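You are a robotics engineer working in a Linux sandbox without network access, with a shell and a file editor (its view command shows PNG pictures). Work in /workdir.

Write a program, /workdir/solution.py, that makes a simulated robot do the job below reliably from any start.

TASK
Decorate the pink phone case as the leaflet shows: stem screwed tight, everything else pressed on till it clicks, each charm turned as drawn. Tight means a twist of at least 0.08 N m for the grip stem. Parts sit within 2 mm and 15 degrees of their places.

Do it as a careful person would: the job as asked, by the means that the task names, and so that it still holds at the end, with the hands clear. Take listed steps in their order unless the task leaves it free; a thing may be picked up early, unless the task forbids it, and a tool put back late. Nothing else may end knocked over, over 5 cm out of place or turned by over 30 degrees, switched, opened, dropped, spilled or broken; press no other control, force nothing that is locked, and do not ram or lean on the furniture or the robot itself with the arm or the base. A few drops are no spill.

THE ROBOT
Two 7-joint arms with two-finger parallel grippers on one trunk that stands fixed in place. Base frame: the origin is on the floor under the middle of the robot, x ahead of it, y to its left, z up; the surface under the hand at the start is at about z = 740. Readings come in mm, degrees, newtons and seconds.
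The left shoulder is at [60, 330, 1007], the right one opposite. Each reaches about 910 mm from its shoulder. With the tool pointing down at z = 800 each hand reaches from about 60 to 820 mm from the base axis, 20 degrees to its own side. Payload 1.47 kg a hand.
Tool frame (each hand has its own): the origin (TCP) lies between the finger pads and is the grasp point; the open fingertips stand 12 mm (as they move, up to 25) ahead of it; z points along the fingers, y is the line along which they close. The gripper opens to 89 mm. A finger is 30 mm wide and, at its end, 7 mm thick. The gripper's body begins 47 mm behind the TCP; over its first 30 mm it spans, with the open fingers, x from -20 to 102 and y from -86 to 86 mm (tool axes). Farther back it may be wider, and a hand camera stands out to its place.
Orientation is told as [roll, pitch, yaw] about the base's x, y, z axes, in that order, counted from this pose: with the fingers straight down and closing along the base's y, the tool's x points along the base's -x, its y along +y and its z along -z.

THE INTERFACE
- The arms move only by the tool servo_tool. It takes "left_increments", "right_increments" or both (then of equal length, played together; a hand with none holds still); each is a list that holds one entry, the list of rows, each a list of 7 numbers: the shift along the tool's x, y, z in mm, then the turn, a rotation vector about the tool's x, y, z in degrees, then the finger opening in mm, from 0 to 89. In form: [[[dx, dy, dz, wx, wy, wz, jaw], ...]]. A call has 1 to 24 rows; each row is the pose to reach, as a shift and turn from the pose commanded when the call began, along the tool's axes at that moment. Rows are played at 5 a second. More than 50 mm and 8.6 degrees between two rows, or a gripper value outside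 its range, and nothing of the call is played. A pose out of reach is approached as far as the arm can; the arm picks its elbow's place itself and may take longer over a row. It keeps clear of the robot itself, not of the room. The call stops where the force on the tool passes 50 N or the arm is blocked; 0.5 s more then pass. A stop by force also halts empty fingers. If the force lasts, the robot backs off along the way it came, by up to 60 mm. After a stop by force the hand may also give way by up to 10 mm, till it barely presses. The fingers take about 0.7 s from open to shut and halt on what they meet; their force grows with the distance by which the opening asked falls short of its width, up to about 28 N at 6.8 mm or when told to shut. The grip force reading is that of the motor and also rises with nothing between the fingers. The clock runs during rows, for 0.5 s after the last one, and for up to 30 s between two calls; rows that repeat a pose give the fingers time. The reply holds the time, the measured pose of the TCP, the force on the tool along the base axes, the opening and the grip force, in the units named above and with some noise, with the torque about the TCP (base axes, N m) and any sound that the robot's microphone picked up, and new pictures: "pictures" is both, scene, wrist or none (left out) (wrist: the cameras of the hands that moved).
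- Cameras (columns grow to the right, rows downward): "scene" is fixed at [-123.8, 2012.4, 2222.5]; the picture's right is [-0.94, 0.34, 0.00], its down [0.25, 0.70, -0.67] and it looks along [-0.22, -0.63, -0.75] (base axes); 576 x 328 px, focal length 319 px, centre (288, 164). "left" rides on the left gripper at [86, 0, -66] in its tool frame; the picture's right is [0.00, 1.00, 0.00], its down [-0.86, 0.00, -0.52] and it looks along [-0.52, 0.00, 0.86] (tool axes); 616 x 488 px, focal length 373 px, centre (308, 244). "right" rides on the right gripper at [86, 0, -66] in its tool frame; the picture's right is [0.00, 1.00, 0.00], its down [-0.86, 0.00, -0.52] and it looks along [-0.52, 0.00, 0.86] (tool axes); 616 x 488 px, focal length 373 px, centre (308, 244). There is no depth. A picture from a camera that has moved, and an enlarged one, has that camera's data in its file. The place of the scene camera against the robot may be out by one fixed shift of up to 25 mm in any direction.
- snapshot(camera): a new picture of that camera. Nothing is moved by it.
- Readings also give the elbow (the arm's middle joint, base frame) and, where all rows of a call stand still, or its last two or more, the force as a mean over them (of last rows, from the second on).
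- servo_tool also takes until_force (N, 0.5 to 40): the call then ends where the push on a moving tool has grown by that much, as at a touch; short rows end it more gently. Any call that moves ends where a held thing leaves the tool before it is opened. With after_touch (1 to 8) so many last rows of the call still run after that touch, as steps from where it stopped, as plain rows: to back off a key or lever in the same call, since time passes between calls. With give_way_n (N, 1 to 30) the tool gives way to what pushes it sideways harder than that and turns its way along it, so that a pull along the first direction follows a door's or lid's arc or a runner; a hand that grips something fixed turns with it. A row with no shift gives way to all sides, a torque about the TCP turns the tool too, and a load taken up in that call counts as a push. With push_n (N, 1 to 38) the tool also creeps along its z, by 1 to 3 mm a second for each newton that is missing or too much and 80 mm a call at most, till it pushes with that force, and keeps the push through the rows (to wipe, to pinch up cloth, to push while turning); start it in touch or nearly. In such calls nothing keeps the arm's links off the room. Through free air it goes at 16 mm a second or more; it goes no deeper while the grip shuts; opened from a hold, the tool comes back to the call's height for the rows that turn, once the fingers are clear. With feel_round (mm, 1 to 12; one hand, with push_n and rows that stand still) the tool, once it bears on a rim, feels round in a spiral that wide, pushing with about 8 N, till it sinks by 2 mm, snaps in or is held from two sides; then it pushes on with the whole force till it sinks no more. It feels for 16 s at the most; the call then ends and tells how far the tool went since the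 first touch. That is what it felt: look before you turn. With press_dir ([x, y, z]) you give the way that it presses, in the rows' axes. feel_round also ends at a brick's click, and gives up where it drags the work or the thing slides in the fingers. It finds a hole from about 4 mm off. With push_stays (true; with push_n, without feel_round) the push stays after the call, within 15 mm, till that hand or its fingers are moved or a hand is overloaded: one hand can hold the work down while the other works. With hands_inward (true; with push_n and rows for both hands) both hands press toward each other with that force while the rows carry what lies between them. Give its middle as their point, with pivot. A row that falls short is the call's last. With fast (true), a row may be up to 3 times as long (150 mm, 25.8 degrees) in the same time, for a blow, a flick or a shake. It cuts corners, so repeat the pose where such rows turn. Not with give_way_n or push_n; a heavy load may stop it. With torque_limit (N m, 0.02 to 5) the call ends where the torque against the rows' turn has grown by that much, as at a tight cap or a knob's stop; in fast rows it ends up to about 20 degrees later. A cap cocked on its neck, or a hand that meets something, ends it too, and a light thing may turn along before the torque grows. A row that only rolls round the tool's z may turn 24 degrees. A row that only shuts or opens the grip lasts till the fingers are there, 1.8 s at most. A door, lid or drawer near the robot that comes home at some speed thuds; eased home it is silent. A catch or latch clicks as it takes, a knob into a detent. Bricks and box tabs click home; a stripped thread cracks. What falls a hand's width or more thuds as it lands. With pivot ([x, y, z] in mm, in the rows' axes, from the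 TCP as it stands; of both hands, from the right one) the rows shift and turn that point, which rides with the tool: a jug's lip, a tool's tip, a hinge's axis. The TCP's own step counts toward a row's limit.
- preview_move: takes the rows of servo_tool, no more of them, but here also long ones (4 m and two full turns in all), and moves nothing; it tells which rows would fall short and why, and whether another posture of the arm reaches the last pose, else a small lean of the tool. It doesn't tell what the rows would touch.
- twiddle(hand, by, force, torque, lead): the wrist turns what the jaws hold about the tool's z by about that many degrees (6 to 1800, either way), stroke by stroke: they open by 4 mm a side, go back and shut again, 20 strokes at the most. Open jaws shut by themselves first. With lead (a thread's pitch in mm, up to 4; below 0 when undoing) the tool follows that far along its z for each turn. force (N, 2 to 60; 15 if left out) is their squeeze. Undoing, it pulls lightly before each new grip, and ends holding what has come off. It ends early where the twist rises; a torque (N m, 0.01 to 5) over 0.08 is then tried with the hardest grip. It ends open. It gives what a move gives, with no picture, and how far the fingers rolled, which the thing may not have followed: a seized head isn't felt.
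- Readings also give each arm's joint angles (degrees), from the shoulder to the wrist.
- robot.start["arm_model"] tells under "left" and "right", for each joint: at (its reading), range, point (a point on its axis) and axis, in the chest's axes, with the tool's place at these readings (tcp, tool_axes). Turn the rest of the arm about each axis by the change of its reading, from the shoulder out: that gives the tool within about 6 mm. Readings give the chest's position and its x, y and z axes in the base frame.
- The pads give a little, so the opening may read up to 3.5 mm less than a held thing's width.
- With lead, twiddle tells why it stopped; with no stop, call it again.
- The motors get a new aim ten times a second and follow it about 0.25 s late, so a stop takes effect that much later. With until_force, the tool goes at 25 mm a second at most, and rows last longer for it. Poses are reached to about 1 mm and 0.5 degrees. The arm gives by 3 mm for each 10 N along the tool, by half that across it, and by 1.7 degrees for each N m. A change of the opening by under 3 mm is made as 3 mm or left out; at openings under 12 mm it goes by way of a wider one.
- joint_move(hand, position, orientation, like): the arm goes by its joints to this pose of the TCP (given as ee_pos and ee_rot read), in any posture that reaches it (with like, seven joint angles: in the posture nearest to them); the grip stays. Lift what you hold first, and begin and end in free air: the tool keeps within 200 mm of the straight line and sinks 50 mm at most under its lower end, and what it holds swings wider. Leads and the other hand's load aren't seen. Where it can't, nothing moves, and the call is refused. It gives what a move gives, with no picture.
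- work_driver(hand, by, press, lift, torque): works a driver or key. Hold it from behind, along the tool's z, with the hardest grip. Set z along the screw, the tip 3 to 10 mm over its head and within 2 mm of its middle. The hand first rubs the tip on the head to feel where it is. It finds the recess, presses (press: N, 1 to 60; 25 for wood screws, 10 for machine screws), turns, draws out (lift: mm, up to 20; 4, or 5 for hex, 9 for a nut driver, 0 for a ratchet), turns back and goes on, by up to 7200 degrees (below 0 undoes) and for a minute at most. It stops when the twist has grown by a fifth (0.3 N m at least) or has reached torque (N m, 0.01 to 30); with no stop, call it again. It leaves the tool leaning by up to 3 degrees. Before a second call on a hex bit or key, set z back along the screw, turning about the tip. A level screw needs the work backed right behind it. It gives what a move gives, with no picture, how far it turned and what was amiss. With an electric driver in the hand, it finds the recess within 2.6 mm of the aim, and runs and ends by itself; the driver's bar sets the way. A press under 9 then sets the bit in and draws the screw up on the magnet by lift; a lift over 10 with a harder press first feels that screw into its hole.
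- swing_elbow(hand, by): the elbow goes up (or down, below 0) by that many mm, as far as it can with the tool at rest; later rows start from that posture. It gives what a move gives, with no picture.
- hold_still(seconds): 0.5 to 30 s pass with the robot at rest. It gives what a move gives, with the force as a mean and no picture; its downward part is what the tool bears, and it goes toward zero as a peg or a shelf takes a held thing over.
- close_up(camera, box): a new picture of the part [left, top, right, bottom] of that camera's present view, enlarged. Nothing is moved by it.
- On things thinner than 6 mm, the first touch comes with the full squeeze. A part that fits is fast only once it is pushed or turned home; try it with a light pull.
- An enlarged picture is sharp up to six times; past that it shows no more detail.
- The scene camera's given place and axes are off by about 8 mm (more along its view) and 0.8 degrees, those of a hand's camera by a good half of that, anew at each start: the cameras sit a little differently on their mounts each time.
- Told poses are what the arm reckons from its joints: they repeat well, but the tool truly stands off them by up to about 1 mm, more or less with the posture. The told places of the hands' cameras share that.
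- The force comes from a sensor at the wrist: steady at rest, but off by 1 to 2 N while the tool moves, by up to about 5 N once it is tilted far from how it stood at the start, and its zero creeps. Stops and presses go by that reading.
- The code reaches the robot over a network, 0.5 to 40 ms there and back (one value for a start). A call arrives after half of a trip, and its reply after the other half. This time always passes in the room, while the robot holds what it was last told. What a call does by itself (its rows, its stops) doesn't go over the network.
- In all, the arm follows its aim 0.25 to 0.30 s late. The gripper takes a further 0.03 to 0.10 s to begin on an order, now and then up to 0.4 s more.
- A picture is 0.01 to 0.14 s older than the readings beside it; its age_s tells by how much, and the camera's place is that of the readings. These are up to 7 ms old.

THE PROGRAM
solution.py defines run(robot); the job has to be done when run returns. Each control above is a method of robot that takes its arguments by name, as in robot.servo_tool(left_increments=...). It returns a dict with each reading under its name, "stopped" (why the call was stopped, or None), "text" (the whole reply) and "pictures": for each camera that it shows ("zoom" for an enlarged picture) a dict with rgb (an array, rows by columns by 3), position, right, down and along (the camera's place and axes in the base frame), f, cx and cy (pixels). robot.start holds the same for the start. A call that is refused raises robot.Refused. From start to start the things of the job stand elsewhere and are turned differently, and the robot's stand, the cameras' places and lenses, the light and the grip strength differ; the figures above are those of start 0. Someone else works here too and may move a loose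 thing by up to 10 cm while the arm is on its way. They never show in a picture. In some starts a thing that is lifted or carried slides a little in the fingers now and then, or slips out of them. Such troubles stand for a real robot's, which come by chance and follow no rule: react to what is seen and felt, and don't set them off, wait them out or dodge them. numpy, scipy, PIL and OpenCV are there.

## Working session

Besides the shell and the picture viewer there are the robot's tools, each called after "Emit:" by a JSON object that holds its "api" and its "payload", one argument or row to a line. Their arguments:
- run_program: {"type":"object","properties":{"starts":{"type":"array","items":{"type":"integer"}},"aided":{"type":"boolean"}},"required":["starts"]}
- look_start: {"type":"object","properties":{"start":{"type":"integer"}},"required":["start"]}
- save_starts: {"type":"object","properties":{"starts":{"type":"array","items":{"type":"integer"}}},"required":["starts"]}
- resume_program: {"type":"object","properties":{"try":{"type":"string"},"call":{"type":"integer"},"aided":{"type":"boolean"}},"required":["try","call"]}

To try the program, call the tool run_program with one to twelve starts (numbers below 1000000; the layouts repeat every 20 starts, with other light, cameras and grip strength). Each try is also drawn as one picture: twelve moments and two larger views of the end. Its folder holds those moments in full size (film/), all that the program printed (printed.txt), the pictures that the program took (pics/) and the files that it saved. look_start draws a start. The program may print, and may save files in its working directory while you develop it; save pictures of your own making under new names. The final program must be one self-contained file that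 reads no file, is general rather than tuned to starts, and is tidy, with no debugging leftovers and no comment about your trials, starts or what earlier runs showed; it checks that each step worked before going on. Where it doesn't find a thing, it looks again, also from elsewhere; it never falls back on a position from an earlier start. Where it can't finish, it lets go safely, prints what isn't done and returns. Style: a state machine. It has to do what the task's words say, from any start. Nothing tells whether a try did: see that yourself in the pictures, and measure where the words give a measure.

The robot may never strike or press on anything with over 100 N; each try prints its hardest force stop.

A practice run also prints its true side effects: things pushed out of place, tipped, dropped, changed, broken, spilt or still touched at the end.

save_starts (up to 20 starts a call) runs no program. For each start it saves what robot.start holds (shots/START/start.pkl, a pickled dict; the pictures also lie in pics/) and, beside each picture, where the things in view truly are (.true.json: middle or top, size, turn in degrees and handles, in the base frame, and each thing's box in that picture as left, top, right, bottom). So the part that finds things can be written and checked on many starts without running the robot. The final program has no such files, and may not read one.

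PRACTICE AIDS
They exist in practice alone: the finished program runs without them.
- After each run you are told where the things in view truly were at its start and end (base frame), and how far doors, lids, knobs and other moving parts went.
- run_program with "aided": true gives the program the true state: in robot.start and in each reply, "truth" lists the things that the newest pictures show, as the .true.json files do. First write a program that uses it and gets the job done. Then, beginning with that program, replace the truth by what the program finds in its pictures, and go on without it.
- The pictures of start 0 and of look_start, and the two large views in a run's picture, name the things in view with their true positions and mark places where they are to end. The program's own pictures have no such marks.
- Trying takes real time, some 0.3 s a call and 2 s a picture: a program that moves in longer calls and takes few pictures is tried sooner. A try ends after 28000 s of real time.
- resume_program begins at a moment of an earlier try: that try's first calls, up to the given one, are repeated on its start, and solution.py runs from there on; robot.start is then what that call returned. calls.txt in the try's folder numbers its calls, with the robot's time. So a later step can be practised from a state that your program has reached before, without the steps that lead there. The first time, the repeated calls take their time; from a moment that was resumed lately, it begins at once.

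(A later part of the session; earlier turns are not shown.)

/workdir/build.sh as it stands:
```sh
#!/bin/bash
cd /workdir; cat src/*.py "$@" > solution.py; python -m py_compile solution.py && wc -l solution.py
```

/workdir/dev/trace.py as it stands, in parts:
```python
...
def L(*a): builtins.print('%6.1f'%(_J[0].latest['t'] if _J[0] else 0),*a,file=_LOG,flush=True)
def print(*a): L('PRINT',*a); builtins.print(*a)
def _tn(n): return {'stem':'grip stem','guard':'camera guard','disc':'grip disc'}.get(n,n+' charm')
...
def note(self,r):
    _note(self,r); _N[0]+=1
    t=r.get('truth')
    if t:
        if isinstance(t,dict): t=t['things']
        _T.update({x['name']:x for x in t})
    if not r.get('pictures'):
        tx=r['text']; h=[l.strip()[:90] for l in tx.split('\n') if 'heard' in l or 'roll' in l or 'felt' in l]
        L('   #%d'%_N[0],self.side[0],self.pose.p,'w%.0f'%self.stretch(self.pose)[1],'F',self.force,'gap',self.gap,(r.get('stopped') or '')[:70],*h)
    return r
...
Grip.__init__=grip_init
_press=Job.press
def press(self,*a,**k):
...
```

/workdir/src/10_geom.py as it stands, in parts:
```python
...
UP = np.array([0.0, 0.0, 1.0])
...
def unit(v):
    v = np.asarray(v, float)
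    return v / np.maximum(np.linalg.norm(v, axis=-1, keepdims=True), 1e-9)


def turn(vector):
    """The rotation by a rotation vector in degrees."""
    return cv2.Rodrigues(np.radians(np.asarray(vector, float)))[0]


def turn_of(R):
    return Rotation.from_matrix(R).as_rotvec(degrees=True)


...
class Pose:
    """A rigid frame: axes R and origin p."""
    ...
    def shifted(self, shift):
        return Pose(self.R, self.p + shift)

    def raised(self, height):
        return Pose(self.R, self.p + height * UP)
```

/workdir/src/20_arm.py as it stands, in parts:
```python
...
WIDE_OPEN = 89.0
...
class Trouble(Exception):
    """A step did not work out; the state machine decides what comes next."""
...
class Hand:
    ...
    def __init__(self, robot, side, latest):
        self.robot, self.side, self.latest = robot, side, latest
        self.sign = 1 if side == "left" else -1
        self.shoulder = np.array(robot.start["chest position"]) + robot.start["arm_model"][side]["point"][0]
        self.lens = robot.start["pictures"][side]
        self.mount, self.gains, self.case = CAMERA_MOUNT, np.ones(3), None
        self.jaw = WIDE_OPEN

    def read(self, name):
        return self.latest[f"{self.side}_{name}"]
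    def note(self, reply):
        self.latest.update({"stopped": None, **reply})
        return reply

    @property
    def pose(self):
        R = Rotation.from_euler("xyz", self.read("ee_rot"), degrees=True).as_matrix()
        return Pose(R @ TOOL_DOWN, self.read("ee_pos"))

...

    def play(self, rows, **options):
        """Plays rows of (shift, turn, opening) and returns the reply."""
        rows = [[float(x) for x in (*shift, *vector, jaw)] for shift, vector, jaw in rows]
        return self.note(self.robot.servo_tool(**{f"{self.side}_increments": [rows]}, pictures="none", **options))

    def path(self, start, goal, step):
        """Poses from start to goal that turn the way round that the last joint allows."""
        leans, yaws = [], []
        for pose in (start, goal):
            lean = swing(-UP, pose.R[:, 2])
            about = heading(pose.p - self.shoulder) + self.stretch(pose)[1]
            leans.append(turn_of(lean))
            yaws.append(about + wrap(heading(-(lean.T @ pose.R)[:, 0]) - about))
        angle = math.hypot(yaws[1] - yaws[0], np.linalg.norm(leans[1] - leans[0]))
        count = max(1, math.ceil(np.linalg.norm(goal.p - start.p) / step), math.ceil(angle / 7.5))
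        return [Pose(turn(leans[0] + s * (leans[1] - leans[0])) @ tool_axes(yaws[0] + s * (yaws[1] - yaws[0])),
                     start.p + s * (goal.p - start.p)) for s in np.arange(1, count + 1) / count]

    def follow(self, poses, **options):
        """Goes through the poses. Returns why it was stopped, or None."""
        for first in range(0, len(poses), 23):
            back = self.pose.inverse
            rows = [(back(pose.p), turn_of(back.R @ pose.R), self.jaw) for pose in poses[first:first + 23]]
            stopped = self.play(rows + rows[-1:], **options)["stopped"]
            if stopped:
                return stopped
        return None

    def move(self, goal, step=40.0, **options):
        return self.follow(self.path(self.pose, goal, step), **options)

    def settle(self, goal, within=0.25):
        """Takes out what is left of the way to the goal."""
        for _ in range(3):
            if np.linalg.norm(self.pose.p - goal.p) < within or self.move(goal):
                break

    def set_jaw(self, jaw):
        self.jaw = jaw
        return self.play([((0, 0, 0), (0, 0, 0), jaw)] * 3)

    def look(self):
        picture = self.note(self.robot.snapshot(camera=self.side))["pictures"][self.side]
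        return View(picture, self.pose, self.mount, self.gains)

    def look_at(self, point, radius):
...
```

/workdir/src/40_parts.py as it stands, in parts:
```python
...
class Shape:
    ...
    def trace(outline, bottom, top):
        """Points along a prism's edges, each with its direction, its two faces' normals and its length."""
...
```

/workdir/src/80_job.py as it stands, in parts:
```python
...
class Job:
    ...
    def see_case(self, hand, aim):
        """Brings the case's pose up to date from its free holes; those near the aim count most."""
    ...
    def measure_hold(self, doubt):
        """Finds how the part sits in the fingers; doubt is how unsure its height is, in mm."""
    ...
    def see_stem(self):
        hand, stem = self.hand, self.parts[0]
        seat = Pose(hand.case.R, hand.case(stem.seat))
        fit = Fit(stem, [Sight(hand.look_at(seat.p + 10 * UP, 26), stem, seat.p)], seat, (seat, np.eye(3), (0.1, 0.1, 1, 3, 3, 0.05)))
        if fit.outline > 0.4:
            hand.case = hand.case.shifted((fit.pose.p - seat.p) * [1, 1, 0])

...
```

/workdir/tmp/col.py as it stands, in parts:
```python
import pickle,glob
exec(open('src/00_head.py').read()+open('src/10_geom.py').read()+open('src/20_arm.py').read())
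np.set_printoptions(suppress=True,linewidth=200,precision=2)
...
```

```bash
cd /workdir && cat dev/p9.py dev/base.py | cut -c1-220; grep -rh -B8 -A4 "feel t" runs/*/printed.txt | cut -c1-200
```

```text
def run(robot):
    S={'last':robot.start}
    L=Arm(robot,'left',S); Rr=Arm(robot,'right',S)
    C=np.array([488.5,70])
    def W(u,v): return C+[v,-u]
    def tr(A,n):
        r=robot.snapshot(camera=A.h); t=truth(r).get(n); print('   truth',t and (t['centre'],t['yaw'],t['tilt']))
    def br(A,tag,z):
        r=S['last']; ex=[l[:150] for l in r['text'].split('\n') if not l.startswith(('left_','right_','chest','t:','left joints','right joints','stopped in row'))]
        print('  ',tag,'t',r['t'],'xy',(A.p[:2]-A.xy).round(1),'above seat %.1f'%(A.p[2]-z),A.g('contact_force'),ex)
    def put(A,n,xy,zs,yaw,w,feel):
        A.xy=xy; print(n)
        A.go([*A.p[:2],zs+35]); A.go([*xy,zs+35],yt(yaw)); A.go([*xy,zs+8],yt(yaw),step=10); A.go([*xy,zs+7],yt(yaw),hold=2); br(A,'above',zs)
        A.rows([[0,0,i*.5,0,0,0,0] for i in range(1,21)],until_force=3); br(A,'touch',zs)
        if feel:
            A.rows([[0]*7]*5,push_n=22,feel_round=3); br(A,'feel',zs)
        else:
          for f in (6,12,18,25):
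            A.rows([[0]*7]*6,push_n=f); br(A,f'push{f}',zs)
            if 'click' in S['last']['text']: break
        A.jaw=w+7; A.rows([[0,0,0,0,0,0,w+7]]*3); br(A,'open',zs); A.go([*A.p[:2],zs+40],step=10); tr(A,n)
    A=Rr; A.jaw=38
    A.go([*W(0,-5),850],yt(200)); A.go([*W(0,-5),850],yt(-90)); A.go([*W(0,-5),850],yt(0))
    z=pick(A,[338,57],745,14,31); put(A,'camera guard',W(-19.4,46.4),z+768.5-744,0,31,False)
    A.go([400,-200,880],yt(-60)); A=L
    z=pick(A,[548.5,220],755,90,17); put(A,'round charm',W(21,33),z+16.5,90,17,False)
    z=pick(A,[448.5,220],755,30,15); put(A,'square charm',W(25,-34)+[0.8,0],z+16.5,0,15,False)
    z=pick(A,[523.5,270],755,105,16); put(A,'hexagon charm',W(25,-70)+[1.5,1],z+16.5,90,16,True)
    A.go([400,300,900]); A=Rr
    z=pick(A,[548.5,-80],755,-65.5,12); put(A,'diamond charm',W(-25,-70)+[0,1.5],z+16.5,-35.5,12,False)
    z=pick(A,[341,-66],742.5,-90,34); put(A,'grip disc',W(0,-5),z+768.5+18-740-7,-90,34,False)
import numpy as np, cv2, pickle
from scipy.spatial.transform import Rotation as Rot
R0=np.diag([-1.,1.,-1.])
def rot(rpy): return Rot.from_euler('xyz',rpy,degrees=True).as_matrix()@R0
def rpy(R): return Rot.from_matrix(R@R0).as_euler('xyz',degrees=True)
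class Arm:
    def __init__(s,robot,hand,S):
        s.r=robot; s.h=hand; s.S=S; s.jaw=89
    def g(s,k): return s.S['last'][s.h+'_'+k]
    @property
    def p(s): return np.array(s.g('ee_pos'))
    @property
    def R(s): return rot(s.g('ee_rot'))
    def rows(s,rows,**k):
        k.setdefault('pictures','none')
        r=s.r.servo_tool(**{s.h+'_increments':[[list(map(float,x)) for x in rows]]},**k); s.S['last']=r
        return r
    def go(s,p,R=None,jaw=None,step=40,hold=1,**k):
        if jaw is not None: s.jaw=jaw
        if R is None: R=s.R
        while True:
            d=s.R.T@(np.array(p)-s.p); w=Rot.from_matrix(s.R.T@R).as_rotvec(degrees=True)
            n=int(max(1,np.ceil(np.linalg.norm(d)/step),np.ceil(np.linalg.norm(w)/8)))
            m=min(n,22)
            rows=[[*(d*i/n),*(w*i/n),s.jaw] for i in range(1,m+1)]
            rows+=[rows[-1]]*hold
            r=s.rows(rows,**k)
            if m==n or r['stopped']: return r
    def say(s,tag=''):
        r=s.S['last']
        ex=[l[:170] for l in r['text'].split('\n') if not l.startswith(('left_','right_','chest','t:','left joints','right joints'))]
        print(tag,'t',r['t'],s.g('ee_pos'),s.g('ee_rot'),'F',s.g('contact_force'),'T',s.g('wrist_torque'),'gap',s.g('finger_gap'),s.g('grip_force'),ex)
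    def snap(s,name=None):
        P=s.r.snapshot(camera=s.h)['pictures'][s.h]
        if name: pickle.dump(dict(P,ee=s.p,R=s.R),open(name+'.pkl','wb'))
        return P
    def zoom(s,box,name=None):
        P=s.r.close_up(camera=s.h,box=[int(b) for b in box])['pictures']['zoom']
        if name: pickle.dump(dict(P,ee=s.p,R=s.R),open(name+'.pkl','wb'))
        return P
def proj(P,X):
    d=np.asarray(X,float)-P['position']
    z=d@P['along']
    return np.stack([P['cx']+P['f']*(d@P['right'])/z,P['cy']+P['f']*(d@P['down'])/z],-1)
def truth(r):
    t=r['truth']
    if isinstance(t,dict): t=t['things']
    return {x['name']:x for x in t}
CAM=np.array([86.,0,-66]); CAX=np.array([[0,1,0],[-.8562,0,-.5166],[-.5166,0,.8562]]).T
def view(X,R,D,down=-8):
    a=np.radians(down); ray=CAX@[0,np.sin(a),np.cos(a)]
    return np.array(X)-R@(CAM+D*ray)
def yt(yaw,tilt=0,roll=0): return rot([0,0,yaw])@Rot.from_euler('yx',[tilt,roll],degrees=True).as_matrix()
def zoom_at(A,P,X,hw,name=None):
    c=proj(P,X); w=hw*P['f']/((np.array(X)-P['position'])@P['along'])
    return A.zoom([max(c[0]-w*1.26,0),max(c[1]-w,0),min(c[0]+w*1.26,616),min(c[1]+w,488)],name)

def ext(g): return float(np.interp(g,[0,12,20,30,40,60,89],[24.2,25.1,25.2,24.7,23.9,21,12.2]))
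def pick(A,xy,ztip,yaw,w,tag=''):
    R=yt(yaw); z=ztip+ext(w)
    A.go([*xy,z+40],R,jaw=w+10); A.go([*xy,z+40],R); A.go([*xy,z],R,step=10); A.go([*xy,z],R); A.say(tag+' at')
    A.jaw=0; A.rows([[0,0,0,0,0,0,0]]*3); A.say(tag+' shut')
    A.go([*xy,z+40],R,step=10); A.say(tag+' up')
    return z
   open t 186.9 xy [ 0.6 -0.2] above seat -0.0 [0.0, -0.1, -0.1] []
   truth ([456.0, 45.0, 771.0], -90.0, 0)
 at t 195.8 [524.0, 269.5, 780.3] [0.0, 0.0, 105.1] F [-0.2, -0.3, 0.1] T [0.06, -0.02, 0.0] gap 26.0 0.1 []
 shut t 197.2 [524.0, 269.5, 780.3] [0.0, 0.0, 105.1] F [-0.3, -0.1, 0.1] T [0.03, -0.04, 0.0] gap 16.0 28.2 []
 up t 198.8 [523.1, 270.7, 820.4] [0.0, 0.0, 105.1] F [-0.4, -0.2, -0.2] T [0.04, -0.05, 0.0] gap 0.0 22.4 ['stopped in row 5 (left hand): the held thing left the tool; the commanded pose is now the m
hexagon charm
   above t 204.4 xy [ 0.7 -0.1] above seat 7.1 [-0.4, 0.0, -0.1] []
   touch t 208.9 xy [0.5 0. ] above seat -3.4 [0.0, -0.4, -0.2] []
   feel t 226.1 xy [0.4 0. ] above seat -3.4 [-0.7, -0.7, 6.5] ['the left tool went since the first touch: [-0.1, 0.0, 0.0]']
   open t 228.1 xy [ 0.6 -0.1] above seat -2.6 [0.6, -0.4, 2.3] []
   truth None
 at t 237.5 [549.5, -80.3, 779.6] [0.1, -0.2, -66.0] F [0.1, -0.3, 0.0] T [0.04, 0.02, 0.02] gap 22.0 0.1 []
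 shut t 238.9 [549.3, -80.3, 779.9] [0.3, 0.0, -65.9] F [-0.1, -0.2, -0.2] T [0.04, 0.01, 0.03] gap 12.4 27.8 []
```

```bash
cd /workdir && python - <<'EOF'
import re
p='src/20_arm.py'; s=open(p).read()
old=s[s.index("    def play(self, rows"):s.index("    def path(self")]
new='''    def play(self, rows, **options):
        """Plays rows of (shift, turn, opening) and returns the reply."""
        rows = [[float(x) for x in (*shift, *vector, jaw)] for shift, vector, jaw in rows]
        return self.note(self.robot.servo_tool(**{f"{self.side}_increments": [rows]}, pictures="none", **options))

    def track(self, afresh=False):
        """Draws the estimate of the commanded pose toward the reading, which scatters round it."""
        miss = self.pose.p - self.command.p
        self.weight = 1 if afresh or np.linalg.norm(miss) > 2.5 else min(self.weight + 1, 4)
        self.command = Pose(turn(turn_of(self.pose.R @ self.command.R.T) / self.weight) @ self.command.R,
                            self.command.p + miss / self.weight)

'''
s=s.replace(old,new)
old=s[s.index("    def follow(self"):s.index("    def set_jaw(")]
new='''    def follow(self, poses, **options):
        """Goes through the poses. Returns why it was stopped, or None."""
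        for first in range(0, len(poses), 23):
            leg, back = poses[first:first + 23], self.command.inverse
            rows = [(back(pose.p), turn_of(back.R @ pose.R), self.jaw) for pose in leg]
            stopped = self.play(rows + rows[-1:], **options)["stopped"]
            if stopped and "row's line" in stopped:
                way = unit(leg[-1].p - self.command.p)
                self.command = Pose(self.command.R, self.command.p + way * (way @ (self.pose.p - self.command.p)))
            else:
                self.command = leg[-1]
                if stopped or np.linalg.norm(self.force) < 4:
                    self.track(afresh=bool(stopped))
            if stopped:
                return stopped
        return None

    def move(self, goal, step=40.0, **options):
        return self.follow(self.path(self.command, goal, step), **options)

    def settle(self, goal, within=0.55):
        """Takes out what is left of the way to the goal."""
        for _ in range(3):
            if np.linalg.norm(self.pose.p - goal.p) < within or self.move(goal):
                break

'''
s=s.replace(old,new)
s=s.replace('''        self.jaw = WIDE_OPEN

    def read''','''        self.jaw, self.command, self.weight, self.sounds = WIDE_OPEN, self.pose, 1, ""

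    def read''')
s=s.replace('''        self.latest.update({"stopped": None, **reply})
''','''        self.latest.update({"stopped": None, **reply})
        self.sounds += "".join(line for line in reply["text"].splitlines() if line.startswith("heard"))
''')
# winding: keep it consistent between rows
old=s[s.index("    def path(self"):s.index("    def follow(self")]
print(old)
open(p,'w').write(s)
EOF
grep -B25 "steps farther" runs/016_start1/trace.txt | cut -c1-200 | head -40
```

```text
    def path(self, start, goal, step):
        """Poses from start to goal that turn the way round that the last joint allows."""
        leans, yaws = [], []
        for pose in (start, goal):
            lean = swing(-UP, pose.R[:, 2])
            about = heading(pose.p - self.shoulder) + self.stretch(pose)[1]
            leans.append(turn_of(lean))
            yaws.append(about + wrap(heading(-(lean.T @ pose.R)[:, 0]) - about))
        angle = math.hypot(yaws[1] - yaws[0], np.linalg.norm(leans[1] - leans[0]))
        count = max(1, math.ceil(np.linalg.norm(goal.p - start.p) / step), math.ceil(angle / 7.5))
        return [Pose(turn(leans[0] + s * (leans[1] - leans[0])) @ tool_axes(yaws[0] + s * (yaws[1] - yaws[0])),
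                     start.p + s * (goal.p - start.p)) for s in np.arange(1, count + 1) / count]


    try: r=f(self,*a,**k)
           ~^^^^^^^^^^^^^
  File "solution.py", line 1099, in inspect
    self.go(hand, pose)
    ~~~~~~~^^^^^^^^^^^^
  File "solution.py", line 960, in go
    self.park(self.hand)
    ~~~~~~~~~^^^^^^^^^^^
  File "solution.py", line 973, in park
    self.go(hand, Pose(tool_axes(hand.sign * 60), [300, hand.sign * 420, TABLE_HEIGHT + 290]))
    ~~~~~~~^^^^^^^^^^^^^^^^^^^^^^^^^^^^^^^^^^^^^^^^^^^^^^^^^^^^^^^^^^^^^^^^^^^^^^^^^^^^^^^^^^^
  File "solution.py", line 963, in go
    stopped = hand.follow(way) if way else "there is no free way"
              ~~~~~~~~~~~^^^^^
  File "solution.py", line 206, in follow
    stopped = self.play(rows + rows[-1:], **options)["stopped"]
              ~~~~~~~~~^^^^^^^^^^^^^^^^^^^^^^^^^^^^^
  File "solution.py", line 186, in play
    return self.note(self.robot.servo_tool(**{f"{self.side}_increments": [rows]}, pictures="none", **options))
                     ~~~~~~~~~~~~~~~~~~~~~^^^^^^^^^^^^^^^^^^^^^^^^^^^^^^^^^^^^^^^^^^^^^^^^^^^^^^^^^^^^^^^^^^^
           ~~~~~~~~~~~~^^
Refused: row 1 steps farther than a row can; nothing moved
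--
    try: r=f(self,*a,**k)
           ~^^^^^^^^^^^^^
  File "solution.py", line 1099, in inspect
    self.go(hand, pose)
    ~~~~~~~^^^^^^^^^^^^
  File "solution.py", line 960, in go
    self.park(self.hand)
    ~~~~~~~~~^^^^^^^^^^^
  File "solution.py", line 973, in park
    self.go(hand, Pose(tool_axes(hand.sign * 60), [300, hand.sign * 420, TABLE_HEIGHT + 290]))
    ~~~~~~~^^^^^^^^^^^^^^^^^^^^^^^^^^^^^^^^^^^^^^^^^^^^^^^^^^^^^^^^^^^^^^^^^^^^^^^^^^^^^^^^^^^
  File "solution.py", line 963, in go
    stopped = hand.follow(way) if way else "there is no free way"
```

```bash
cd /workdir && awk '/== check triangle/{f=1} f' runs/016_start1/trace.txt | grep -E "   #|PRINT|== " | head -24 | cut -c1-170
```

```text
 532.2 == check triangle
 534.0    #308 r [503.8  92.5 825.3] w167 F [-0.1 -0.7 -0.2] gap 88.4 
 534.0 == find hexagon
 535.7    #311 r [505.5  91.9 899.5] w167 F [-0.3 -0.5 -0.4] gap 88.4 
 535.7 PRINT hexagon: row 1 steps farther than a row can; nothing moved
 535.7 == recover hexagon
 536.9    #312 r [504.5  92.  899.6] w166 F [-0.2 -0.6 -0.1] gap 88.4 
 537.8    #313 r [505.9  90.7 910.2] w166 F [-0.2 -0.5 -0.2] gap 88.4 
 537.8 == find hexagon
 538.6    #314 r [507.6  89.5 920.3] w166 F [-0.2 -0.6 -0.3] gap 88.4 
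 538.6 PRINT hexagon: row 1 steps farther than a row can; nothing moved
 538.6 == recover hexagon
 539.8    #315 r [507.5  89.6 920.3] w166 F [-0.1 -0.4 -0.2] gap 88.4 
 540.8    #316 r [508.9  88.1 931.3] w166 F [-0.1 -0.4 -0.2] gap 88.4 
 540.8 == find hexagon
 541.6    #317 r [510.3  86.1 941.2] w166 F [-0.3 -0.5 -0.3] gap 88.4 
 545.2    #318 r [ 299.  -419.8 1029.2] w321 F [-0.3  0.  -0.2] gap 88.4 
 550.0    #319 l [562.9 344.4 838.7] w41 F [ 0.4  0.  -0.3] gap 88.8 
 551.8    #321 l [644.3 258.3 839.9] w49 F [ 0.5  0.  -0.4] gap 88.8 
 551.8 == decide hexagon
 551.8 == pick hexagon
 557.5    #323 l [573.  270.1 808.9] w172 F [ 0.7  0.2 -0.3] gap 23.7 
 559.5    #325 l [572.5 269.5 779.6] w172 F [0.6 0.1 0.1] gap 23.7 
 560.5    #326 l [573.4 269.3 779.7] w172 F [ 0.5  0.  -0.2] gap 23.7 
```

```bash
cd /workdir && sed -n 188,222p runs/016_start1/solution.py; grep -n "def recover" -A12 runs/016_start1/solution.py; sed -n 305,320p runs/016_start1/calls.txt; awk '/== insert triangle/{f=1} /== find hexagon/{exit} f' runs/016_start1/trace.txt | grep "   #" | cut -c1-150
```

```text
    def path(self, start, goal, step):
        """Poses from start to goal that turn the way round that the last joint allows."""
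        leans, yaws = [], []
        for pose in (start, goal):
            lean = swing(-UP, pose.R[:, 2])
            about = heading(pose.p - self.shoulder) + self.stretch(pose)[1]
            leans.append(turn_of(lean))
            yaws.append(about + wrap(heading(-(lean.T @ pose.R)[:, 0]) - about))
        angle = math.hypot(yaws[1] - yaws[0], np.linalg.norm(leans[1] - leans[0]))
        count = max(1, math.ceil(np.linalg.norm(goal.p - start.p) / step), math.ceil(angle / 7.5))
        return [Pose(turn(leans[0] + s * (leans[1] - leans[0])) @ tool_axes(yaws[0] + s * (yaws[1] - yaws[0])),
                     start.p + s * (goal.p - start.p)) for s in np.arange(1, count + 1) / count]

    def follow(self, poses, **options):
        """Goes through the poses. Returns why it was stopped, or None."""
        for first in range(0, len(poses), 23):
            back = self.pose.inverse
            rows = [(back(pose.p), turn_of(back.R @ pose.R), self.jaw) for pose in poses[first:first + 23]]
            stopped = self.play(rows + rows[-1:], **options)["stopped"]
            if stopped:
                return stopped
        return None

    def move(self, goal, step=40.0, **options):
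        return self.follow(self.path(self.pose, goal, step), **options)

    def settle(self, goal, within=0.25):
        """Takes out what is left of the way to the goal."""
        for _ in range(3):
            if np.linalg.norm(self.pose.p - goal.p) < within or self.move(goal):
                break

    def set_jaw(self, jaw):
        self.jaw = jaw
        return self.play([((0, 0, 0), (0, 0, 0), jaw)] * 3)
1248:    def recover(self):
1249-        self.troubles += 1
1250-        hand = self.hand
1251-        if hand:
1252-            hand.set_jaw(min(hand.gap + 8, WIDE_OPEN))
1253-            self.held = None
1254-            hand.move(hand.pose.raised(50), 12)
1255-        if self.troubles > TROUBLES_PER_PART:
1256-            return self.finish
1257-        return self.find if self.part else self.survey
1258-
1259-    def finish(self):
1260-        if self.hand:
305 528.8 s servo_tool
306 530.6 s servo_tool
307 532.2 s servo_tool
308 534.0 s servo_tool
309 534.0 s snapshot
310 534.0 s close_up
311 535.7 s servo_tool
312 536.9 s servo_tool
313 537.8 s servo_tool
314 538.6 s servo_tool
315 539.8 s servo_tool
316 540.8 s servo_tool
317 541.6 s servo_tool
318 545.2 s servo_tool
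319 550.0 s servo_tool
320 550.0 s close_up
 519.9    #300 r [507.3  97.7 805.6] w167 F [-0.1 -0.6 -0.4] gap 16.0 
 520.7    #301 r [507.3  97.6 805.7] w166 F [-0.2 -0.4 -0.3] gap 16.0 
 521.7    #302 r [507.6  97.3 804.7] w167 F [-0.2 -0.5 -0.4] gap 16.0 
 522.6    #303 r [507.2  97.3 805.8] w166 F [-0.1 -0.5 -0.4] gap 16.0 
 525.2    #304 r [507.7  97.7 798.7] w166 F [-0.5 -0.5  0.3] gap 16.0 stopped in row 10 (right hand): the force on the tool changed by as mu
 528.8    #305 r [506.8  97.2 797.4] w167 F [ 4.8  6.1 14.5] gap 16.0  heard: snap
 530.6    #306 r [506.8  97.2 797.4] w167 F [ 0.  -0.4 -0.2] gap 21.2 
 532.2    #307 r [503.7  92.5 825.2] w167 F [-0.2 -0.6 -0.1] gap 21.2 
 534.0    #308 r [503.8  92.5 825.3] w167 F [-0.1 -0.7 -0.2] gap 88.4 
```

```bash
cd /workdir && python - <<'EOF'
p='dev/trace.py'; s=open(p).read()
s=s.replace("""h=[l.strip()[:90] for l in tx.split('\\n') if 'heard' in l or 'roll' in l or 'felt' in l]""","""h=[l.strip().replace('the force on the tool changed by as much as was asked; the commanded pose now lies on the row\\'s line, as far along as the tool got','UF')[:200] for l in tx.split('\\n') if not l.startswith(('left_','right_','chest','t:','left joints','right joints','truth'))]""")
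s=s.replace("""'gap',self.gap,(r.get('stopped') or '')[:70],*h)""","""'gap',self.gap,*h)""")
s=s[:s.index("_press=Job.press")]
open(p,'w').write(s)
EOF
cat > dev/e1.py <<'EOF'


import random
def _ins(self):
    part, hand = self.part, self.hand
    self.see_stem() if part.name == "disc" else self.see_case(hand, self.aim().p)
    self.measure_hold(0.05)
    rng=random.Random(int(self.latest['t']*10))
    var=rng.choice('ABC'); off=rng.choice([0,0,1,2,3]) if part.name!='stem' else 0; a=rng.random()*6.28
    seated = (self.aim() @ self.held.inverse).shifted([off*math.cos(a),off*math.sin(a),0])
    hand.move(seated.raised(8), 12, until_force=8)
    hand.settle(seated.raised(8))
    hand.move(seated.raised(-3), 1.2, until_force=3.5)
    if hand.gap < self.plan.grip.width - 3: raise Trouble("it slipped out of the fingers")
    if part.name == "stem": return self.screw
    def st(): return '%s F%s'%(((hand.pose@self.held).p-self.aim().p).round(1),hand.force)
    log=['EXP',part.name,var,'off',off,'touch',st()]
    hand.sounds=''; down=(hand.command.R.T@-UP).tolist()
    still=[((0,0,0),(0,0,0),0)]
    f=30 if part.name=='disc' else 24
    t0=self.latest['t']
    if var=='A': hand.play(still*10,push_n=f,press_dir=down)
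    if var=='B': hand.play(still*10,push_n=f,press_dir=down,give_way_n=2)
    if var=='C': hand.play(still*4,push_n=f,press_dir=down,feel_round=3.5)
    log+=['push',st(),hand.sounds,'dt %.0f'%(self.latest['t']-t0),'rot',turn_of(hand.pose.R@seated.R.T).round(1)]
    if 'snap' not in hand.sounds:
        hand.play(still*2); t0=self.latest['t']
        hand.play(still*4,push_n=f,press_dir=down,feel_round=3.5)
        log+=['feel',st(),hand.sounds,'dt %.0f'%(self.latest['t']-t0)]
    hand.sounds=''
    hand.set_jaw(self.plan.grip.width + 2 * RELEASE_MARGIN); log+=['open',st()]
    hand.track(True); p0=hand.pose
    hand.move(p0.raised(3)); log+=['cmd',(hand.pose.p-p0.raised(3).p).round(1)]
    self.held=None
    hand.move(p0.raised(40),12); log+=[hand.sounds]
    hand.look(); t=_T.get(_tn(part.name)); log+=['truth',(np.array(t['centre'])-self.aim().p).round(1),t['yaw'],t['tilt']]
    L(*log)
    return self.check
Job.insert=_ins
EOF
./build.sh dev/trace.py dev/e1.py
```

```text
1385 solution.py
```

Emit:
{"api": "run_program", "payload": {
  "starts": [1,2,3,9,10,11],
  "aided": true
}}

```text
start 1: the program ran to its end; ended at 266 s after 181 calls; force stops 0; side effects: none; picture: runs/018_start1/film.png
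truly, at the start (base frame, mm): star charm middle [549.0, 220.0, 754.0], turned -70.0 degrees; round charm middle [609.0, 277.0, 758.0], turned 142.0 degrees; triangle charm middle [575.0, -131.0, 754.0], turned -115.0 degrees; square charm middle [498.0, 220.0, 754.0], turned -60.0 degrees; heart charm middle [523.0, -130.0, 754.0], turned -50.0 degrees; diamond charm middle [612.0, -124.0, 758.0], turned 3.0 degrees; hexagon charm middle [573.0, 270.0, 754.0], turned -75.0 degrees; camera guard middle [436.0, -44.0, 744.0], turned 133.0 degrees; grip stem middle [498.0, -80.0, 759.0], turned -90.0 degrees; grip disc middle [566.0, -199.0, 745.0], turned -154.0 degrees; oval charm middle [523.0, 270.0, 754.0], turned -65.0 degrees; charm case middle [538.0, 70.0, 762.0], turned -90.0 degrees; pentagon charm middle [549.0, -80.0, 754.0], turned -65.0 degrees
truly, at the end (base frame, mm): star charm middle [549.0, 220.0, 754.0], turned -70.0 degrees; round charm middle [609.0, 277.0, 758.0], turned 142.0 degrees; triangle charm middle [575.0, -131.0, 754.0], turned -115.0 degrees; heart charm middle [523.0, -130.0, 754.0], turned -50.0 degrees; hexagon charm middle [573.0, 270.0, 754.0], turned -75.0 degrees; camera guard middle [436.0, -44.0, 744.0], turned 133.0 degrees; grip stem middle [534.0, 70.0, 778.0], turned 96.0 degrees; grip disc middle [566.0, -199.0, 745.0], turned -154.0 degrees
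stem: row 1 steps farther than a row can; nothing moved
stem: row 1 steps farther than a row can; nothing moved
stem: the hand fell short of its goal
stem: the hand fell short of its goal
stem: the hand fell short of its goal
stem: the hand fell short of its goal
stem: the hand fell short of its goal
stem: the hand fell short of its goal
stem: the hand fell short of its goal
stem: the hand fell short of its goal
stem: the hand fell short of its goal
Not done: stem, guard, round, star, heart, square, triangle, hexagon, diamond, disc

start 2: the program ran to its end; ended at 10657 s after 16016 calls; force stops 0; side effects: none; picture: runs/018_start2/film.png
truly, at the start (base frame, mm): star charm middle [499.0, 220.0, 754.0], turned -70.0 degrees; round charm middle [547.0, 280.0, 758.0], turned 122.0 degrees; triangle charm middle [525.0, -131.0, 754.0], turned -115.0 degrees; square charm middle [448.0, 220.0, 754.0], turned -60.0 degrees; heart charm middle [473.0, -132.0, 757.0], turned 25.0 degrees; diamond charm middle [548.0, -80.0, 754.0], turned -120.0 degrees; hexagon charm middle [509.0, 256.0, 758.0], turned 88.0 degrees; camera guard middle [360.0, -24.0, 744.0], turned 128.0 degrees; grip stem middle [448.0, -80.0, 759.0], turned -90.0 degrees; grip disc middle [322.0, 81.0, 745.0], turned 176.0 degrees; pentagon charm middle [499.0, -80.0, 754.0], turned -65.0 degrees; charm case middle [488.0, 70.0, 762.0], turned -90.0 degrees; oval charm middle [473.0, 270.0, 754.0], turned -65.0 degrees
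truly, at the end (base frame, mm): triangle charm middle [525.0, -131.0, 754.0], turned -115.0 degrees; heart charm middle [473.0, -132.0, 757.0], turned 25.0 degrees; diamond charm middle [548.0, -80.0, 754.0], turned -120.0 degrees; camera guard middle [360.0, -24.0, 744.0], turned 128.0 degrees; grip stem middle [484.0, 70.0, 776.0], turned 105.0 degrees
 moved
guard: row 1 steps farther than a row can; nothing moved
guard: row 1 steps farther than a row can; nothing moved
guard: row 1 steps farther than a row can; nothing moved
guard: row 1 steps farther than a row can; nothing moved
guard: row 1 steps farther than a row can; nothing moved
guard: row 1 steps farther than a row can; nothing moved
guard: row 1 steps farther than a row can; nothing moved
guard: row 1 steps farther than a row can; nothing moved
guard: row 1 steps farther than a row can; nothing moved
guard: row 1 steps farther than a row can; nothing moved
guard: row 1 steps farther than a row can; nothing moved
guard: row 1 steps farther than a row can; nothing moved
guard: row 1 steps farther than a row can; nothing moved
guard: row 1 steps farther than a row can; nothing moved
guard: row 1 steps farther than a row can; nothing moved
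guard: row 1 steps farther than a row can; nothing moved
guard: row 1 steps farther than a row can; nothing moved
guard: row 1 steps farther than a row can; nothing moved
guard: row 1 steps farther than a row can; nothing moved
guard: row 1 steps farther than a row can; nothing moved
guard: row 1 steps farther than a row can; nothing moved
guard: row 1 steps farther than a row can; nothing moved
guard: row 1 steps farther than a row can; nothing moved
guard: row 1 steps farther than a row can; nothing moved
guard: row 1 steps farther than a row can; nothing moved
guard: row 1 steps farther than a row can; nothing moved
guard: row 1 steps farther than a row can; nothing moved
guard: the hand fell short of its goal
guard: row 1 steps farther than a row can; nothing moved
guard: row 1 steps farther than a row can; nothing moved
guard: row 1 steps farther than a row can; nothing moved
guard: row 1 steps farther than a row can; nothing moved
guard: row 1 steps farther than a row can; nothing moved
guard: row 1 steps farther than a row can; nothing moved
guard: row 1 steps farther than a row can; nothing moved
guard: row 1 steps farther than a row can; nothing moved
guard: row 1 steps farther than a row can; nothing moved
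guard: row 1 steps farther than a row can; nothing moved
guard: row 1 steps farther than a row can; nothing moved
guard: row 1 steps farther than a row can; nothing moved
guard: row 1 steps farther than a row can; nothing moved
guard: the hand fell short of its goal
guard: row 1 steps farther than a row can; nothing moved
Not done: guard, round, star, heart, square, triangle, hexagon, diamond, disc

start 3: the program ran to its end; ended at 840 s after 447 calls; force stops 0; side effects: pressed on desk lamp with the arm or base; picture: runs/018_start3/film.png
truly, at the start (base frame, mm): star charm middle [449.0, 270.0, 754.0], turned -70.0 degrees; round charm middle [498.0, 270.0, 754.0], turned -90.0 degrees; triangle charm middle [495.0, -72.0, 758.0], turned 120.0 degrees; square charm middle [407.0, 274.0, 758.0], turned -105.0 degrees; heart charm middle [423.0, -80.0, 754.0], turned -50.0 degrees; diamond charm middle [498.0, -30.0, 754.0], turned -120.0 degrees; hexagon charm middle [473.0, 320.0, 754.0], turned -75.0 degrees; camera guard middle [271.0, -56.0, 744.0], turned 11.0 degrees; grip stem middle [398.0, -30.0, 759.0], turned -90.0 degrees; grip disc middle [269.0, 124.0, 745.0], turned 12.0 degrees; pentagon charm middle [449.0, -30.0, 754.0], turned -65.0 degrees; charm case middle [438.0, 120.0, 762.0], turned -90.0 degrees; oval charm middle [423.0, 320.0, 754.0], turned -65.0 degrees; leaflet middle [700.0, 157.0, 873.0], turned -72.0 degrees
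truly, at the end (base frame, mm): star charm middle [504.0, 98.0, 771.0], turned -163.0 degrees; round charm middle [472.0, 100.0, 772.0], turned -116.0 degrees; square charm middle [405.0, 95.0, 772.0], turned -73.0 degrees; heart charm middle [395.0, 125.0, 775.0], turned -88.0 degrees; diamond charm middle [498.0, -30.0, 754.0], turned -120.0 degrees; camera guard middle [485.0, 139.0, 771.0], turned 89.0 degrees; grip stem middle [434.0, 120.0, 776.0], turned 113.0 degrees; grip disc middle [269.0, 124.0, 745.0], turned 12.0 degrees; charm case middle [438.0, 120.0, 762.0], turned -90.0 degrees; pocket power bank middle [573.0, 645.0, 771.0], turned -90.0 degrees
w the measured one
guard: stopped in row 3 (right hand): the arm was blocked (forearm on something outside); the commanded pose is now the measured one
triangle: the hand fell short of its goal
triangle: the hand fell short of its goal
triangle: the hand fell short of its goal
triangle: the hand fell short of its goal
triangle: the hand fell short of its goal
triangle: the hand fell short of its goal
triangle: the hand fell short of its goal
triangle: the hand fell short of its goal
triangle: the hand fell short of its goal
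triangle: the hand fell short of its goal
triangle: the hand fell short of its goal
triangle: stopped in row 15 (right hand): the arm was blocked (forearm on something outside); the commanded pose is now the measured one
triangle: stopped in row 2 (right hand): the arm was blocked (forearm on something outside); the commanded pose is now the measured one
triangle: stopped in row 3 (right hand): the arm was blocked (forearm on something outside); the commanded pose is now the measured one
triangle: stopped in row 5 (right hand): the arm was blocked (forearm on something outside); the commanded pose is now the measured one
triangle: stopped in row 7 (right hand): the arm was blocked (forearm on something outside); the commanded pose is now the measured one
triangle: stopped in row 7 (right hand): the arm was blocked (forearm on something outside); the commanded pose is now the measured one
triangle: stopped in row 7 (right hand): the arm was blocked (forearm on something outside); the commanded pose is now the measured one
triangle: stopped in row 6 (right hand): the arm was blocked; the commanded pose is now the measured one
triangle: stopped in row 7 (right hand): the arm was blocked (forearm on something outside); the commanded pose is now the measured one
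triangle: stopped in row 6 (right hand): the arm was blocked (forearm on something outside); the commanded pose is now the measured one
triangle: stopped in row 8 (right hand): the arm was blocked (forearm on something outside); the commanded pose is now the measured one
triangle: stopped in row 5 (right hand): the arm was blocked (forearm on something outside); the commanded pose is now the measured one
triangle: stopped in row 3 (right hand): the arm was blocked (forearm on something outside); the commanded pose is now the measured one
triangle: stopped in row 4 (right hand): the arm was blocked; the commanded pose is now the measured one
Not done: triangle, hexagon, diamond, disc

start 9: the program ran to its end; ended at 496 s after 275 calls; force stops 0; side effects: none; picture: runs/018_start9/film.png
truly, at the start (base frame, mm): star charm middle [599.0, 120.0, 754.0], turned -70.0 degrees; round charm middle [648.0, 120.0, 754.0], turned -90.0 degrees; triangle charm middle [624.0, -220.0, 758.0], turned -13.0 degrees; square charm middle [537.0, 182.0, 758.0], turned -149.0 degrees; heart charm middle [573.0, -230.0, 754.0], turned -50.0 degrees; diamond charm middle [648.0, -180.0, 754.0], turned -120.0 degrees; hexagon charm middle [651.0, 160.0, 758.0], turned -18.0 degrees; camera guard middle [538.0, 271.0, 744.0], turned -126.0 degrees; grip stem middle [548.0, -180.0, 759.0], turned -90.0 degrees; grip disc middle [646.0, -316.0, 745.0], turned -9.0 degrees; pentagon charm middle [599.0, -180.0, 754.0], turned -65.0 degrees; oval charm middle [573.0, 170.0, 754.0], turned -65.0 degrees; charm case middle [588.0, -30.0, 762.0], turned -90.0 degrees
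truly, at the end (base frame, mm): star charm middle [599.0, 120.0, 754.0], turned -70.0 degrees; round charm middle [411.0, -164.0, 749.0], turned -167.0 degrees; triangle charm middle [624.0, -220.0, 758.0], turned -13.0 degrees; square charm middle [537.0, 182.0, 758.0], turned -149.0 degrees; heart charm middle [573.0, -230.0, 754.0], turned -50.0 degrees; diamond charm middle [648.0, -180.0, 754.0], turned -120.0 degrees; hexagon charm middle [651.0, 160.0, 758.0], turned -18.0 degrees; camera guard middle [634.0, -10.0, 771.0], turned -91.0 degrees; grip stem middle [583.0, -29.0, 776.0], turned 105.0 degrees; grip disc middle [646.0, -316.0, 745.0], turned -9.0 degrees; purple lead middle [488.0, 465.0, 742.0]
guard: row 1 steps farther than a row can; nothing moved
guard: row 1 steps farther than a row can; nothing moved
guard: row 1 steps farther than a row can; nothing moved
guard: row 1 steps farther than a row can; nothing moved
guard: row 1 steps farther than a row can; nothing moved
guard: row 1 steps farther than a row can; nothing moved
round: the hand fell short of its goal
round: the hand fell short of its goal
round: the hand fell short of its goal
round: the hand fell short of its goal
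round: the hand fell short of its goal
round: the hand fell short of its goal
round: the hand fell short of its goal
round: the hand fell short of its goal
round: the hand fell short of its goal
round: the hand fell short of its goal
round: the hand fell short of its goal
Not done: round, star, heart, square, triangle, hexagon, diamond, disc

start 10: the program ran to its end; ended at 583 s after 321 calls; force stops 0; side effects: none; picture: runs/018_start10/film.png
truly, at the start (base frame, mm): star charm middle [538.0, 159.0, 758.0], turned -159.0 degrees; round charm middle [598.0, 170.0, 754.0], turned -90.0 degrees; triangle charm middle [575.0, -181.0, 754.0], turned -115.0 degrees; square charm middle [498.0, 170.0, 754.0], turned -60.0 degrees; heart charm middle [523.0, -180.0, 754.0], turned -50.0 degrees; diamond charm middle [598.0, -130.0, 754.0], turned -120.0 degrees; hexagon charm middle [573.0, 220.0, 754.0], turned -75.0 degrees; camera guard middle [411.0, 117.0, 744.0], turned -108.0 degrees; grip stem middle [498.0, -130.0, 759.0], turned -90.0 degrees; grip disc middle [360.0, 25.0, 745.0], turned 60.0 degrees; oval charm middle [523.0, 220.0, 754.0], turned -65.0 degrees; charm case middle [538.0, 20.0, 762.0], turned -90.0 degrees; pentagon charm middle [549.0, -130.0, 754.0], turned -65.0 degrees; small purple plug middle [557.0, 491.0, 744.0], turned -90.0 degrees; purple lead middle [438.0, 515.0, 742.0]; large purple plug middle [558.0, 539.0, 744.0], turned -90.0 degrees
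truly, at the end (base frame, mm): star charm middle [604.0, -1.0, 771.0], turned -162.0 degrees; round charm middle [572.0, 0.0, 771.0], turned -104.0 degrees; triangle charm middle [507.0, 46.0, 771.0], turned -90.0 degrees; square charm middle [505.0, -4.0, 771.0], turned -90.0 degrees; heart charm middle [486.0, 21.0, 771.0], turned -89.0 degrees; diamond charm middle [469.0, 46.0, 771.0], turned -91.0 degrees; hexagon charm middle [469.0, -4.0, 771.0], turned -90.0 degrees; camera guard middle [584.0, 40.0, 771.0], turned -91.0 degrees; grip stem middle [534.0, 21.0, 776.0], turned 104.0 degrees; grip disc middle [534.0, 21.0, 787.0], turned 71.0 degrees; oval charm middle [523.0, 220.0, 754.0], turned -65.0 degrees
heart: row 1 steps farther than a row can; nothing moved
The case is decorated.

start 11: the program ran to its end; ended at 153 s after 119 calls; force stops 0; side effects: none; picture: runs/018_start11/film.png
truly, at the start (base frame, mm): star charm middle [499.0, 170.0, 754.0], turned -70.0 degrees; round charm middle [548.0, 170.0, 754.0], turned -90.0 degrees; triangle charm middle [558.0, -172.0, 758.0], turned -40.0 degrees; heart charm middle [492.0, -175.0, 758.0], turned -11.0 degrees; diamond charm middle [548.0, -130.0, 754.0], turned -120.0 degrees; hexagon charm middle [523.0, 220.0, 754.0], turned -75.0 degrees; camera guard middle [353.0, 76.0, 744.0], turned -111.0 degrees; grip stem middle [448.0, -130.0, 759.0], turned -90.0 degrees; pentagon charm middle [499.0, -130.0, 754.0], turned -65.0 degrees; charm case middle [488.0, 20.0, 762.0], turned -90.0 degrees; small purple plug middle [507.0, 491.0, 744.0], turned -90.0 degrees; pocket power bank middle [623.0, 545.0, 771.0], turned -90.0 degrees; leaflet middle [739.0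, -36.0, 873.0], turned -105.0 degrees; pocket power bank middle [623.0, 600.0, 771.0], turned -90.0 degrees; purple lead middle [388.0, 515.0, 742.0]
truly, at the end (base frame, mm): star charm middle [499.0, 170.0, 754.0], turned -70.0 degrees; square charm middle [443.0, 183.0, 758.0], turned -59.0 degrees; camera guard middle [353.0, 76.0, 744.0], turned -111.0 degrees; grip stem middle [485.0, 19.0, 778.0], turned 80.0 degrees; grip disc middle [308.0, -40.0, 745.0], turned -132.0 degrees; pentagon charm middle [499.0, -130.0, 754.0], turned -65.0 degrees
stem: row 1 steps farther than a row can; nothing moved
stem: the hand fell short of its goal
stem: the hand fell short of its goal
stem: the hand fell short of its goal
stem: the hand fell short of its goal
stem: the hand fell short of its goal
stem: the hand fell short of its goal
stem: the hand fell short of its goal
stem: the hand fell short of its goal
stem: the hand fell short of its goal
stem: the hand fell short of its goal
Not done: stem, guard, round, star, heart, square, triangle, hexagon, diamond, disc
```

```bash
cd /workdir && grep -E "   #|PRINT|== " runs/018_start11/trace.txt | awk '/== insert stem/{f=1} f' | head -30 | cut -c1-330; echo; grep -E "   #|PRINT|== " runs/018_start3/trace.txt | grep -B6 -m1 -A3 forearm | cut -c1-300
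```

```text
  53.6 == find stem
  56.7    #36 r [348.1  19.7 833.9] w139 F [-0.4  0.1  0.4] gap 88.8
  58.5    #38 r [372.1 -95.5 833.7] w153 F [-0.4  0.4  0.1] gap 88.8
  58.5 == decide stem
  58.5 == pick stem
  64.7    #40 r [ 314.7 -355.  1030.1] w284 F [-0.1  0.   0.1] gap 88.8
  66.0    #41 r [ 302.2 -401.6 1028.2] w312 F [ 0.1 -0.2  0.5] gap 88.8 the right forearm leant on something, up to 44 N hardest press of base, trunk or arm so far: 43 N stops so far: 1 stopped in row 4 (right hand): the arm was blocked (forearm on something outside); the commanded pose is now the m
  66.0 PRINT stem: stopped in row 4 (right hand): the arm was blocked (forearm on something outside); the commanded pose is now the measured one
  66.0 == recover stem
  67.2    #42 r [ 301.5 -401.6 1027.2] w312 F [-0.2  0.1  0.3] gap 88.8 the right forearm leant on something, up to 45 N hardest press of base, trunk or arm so far: 45 N stops so far: 1
```

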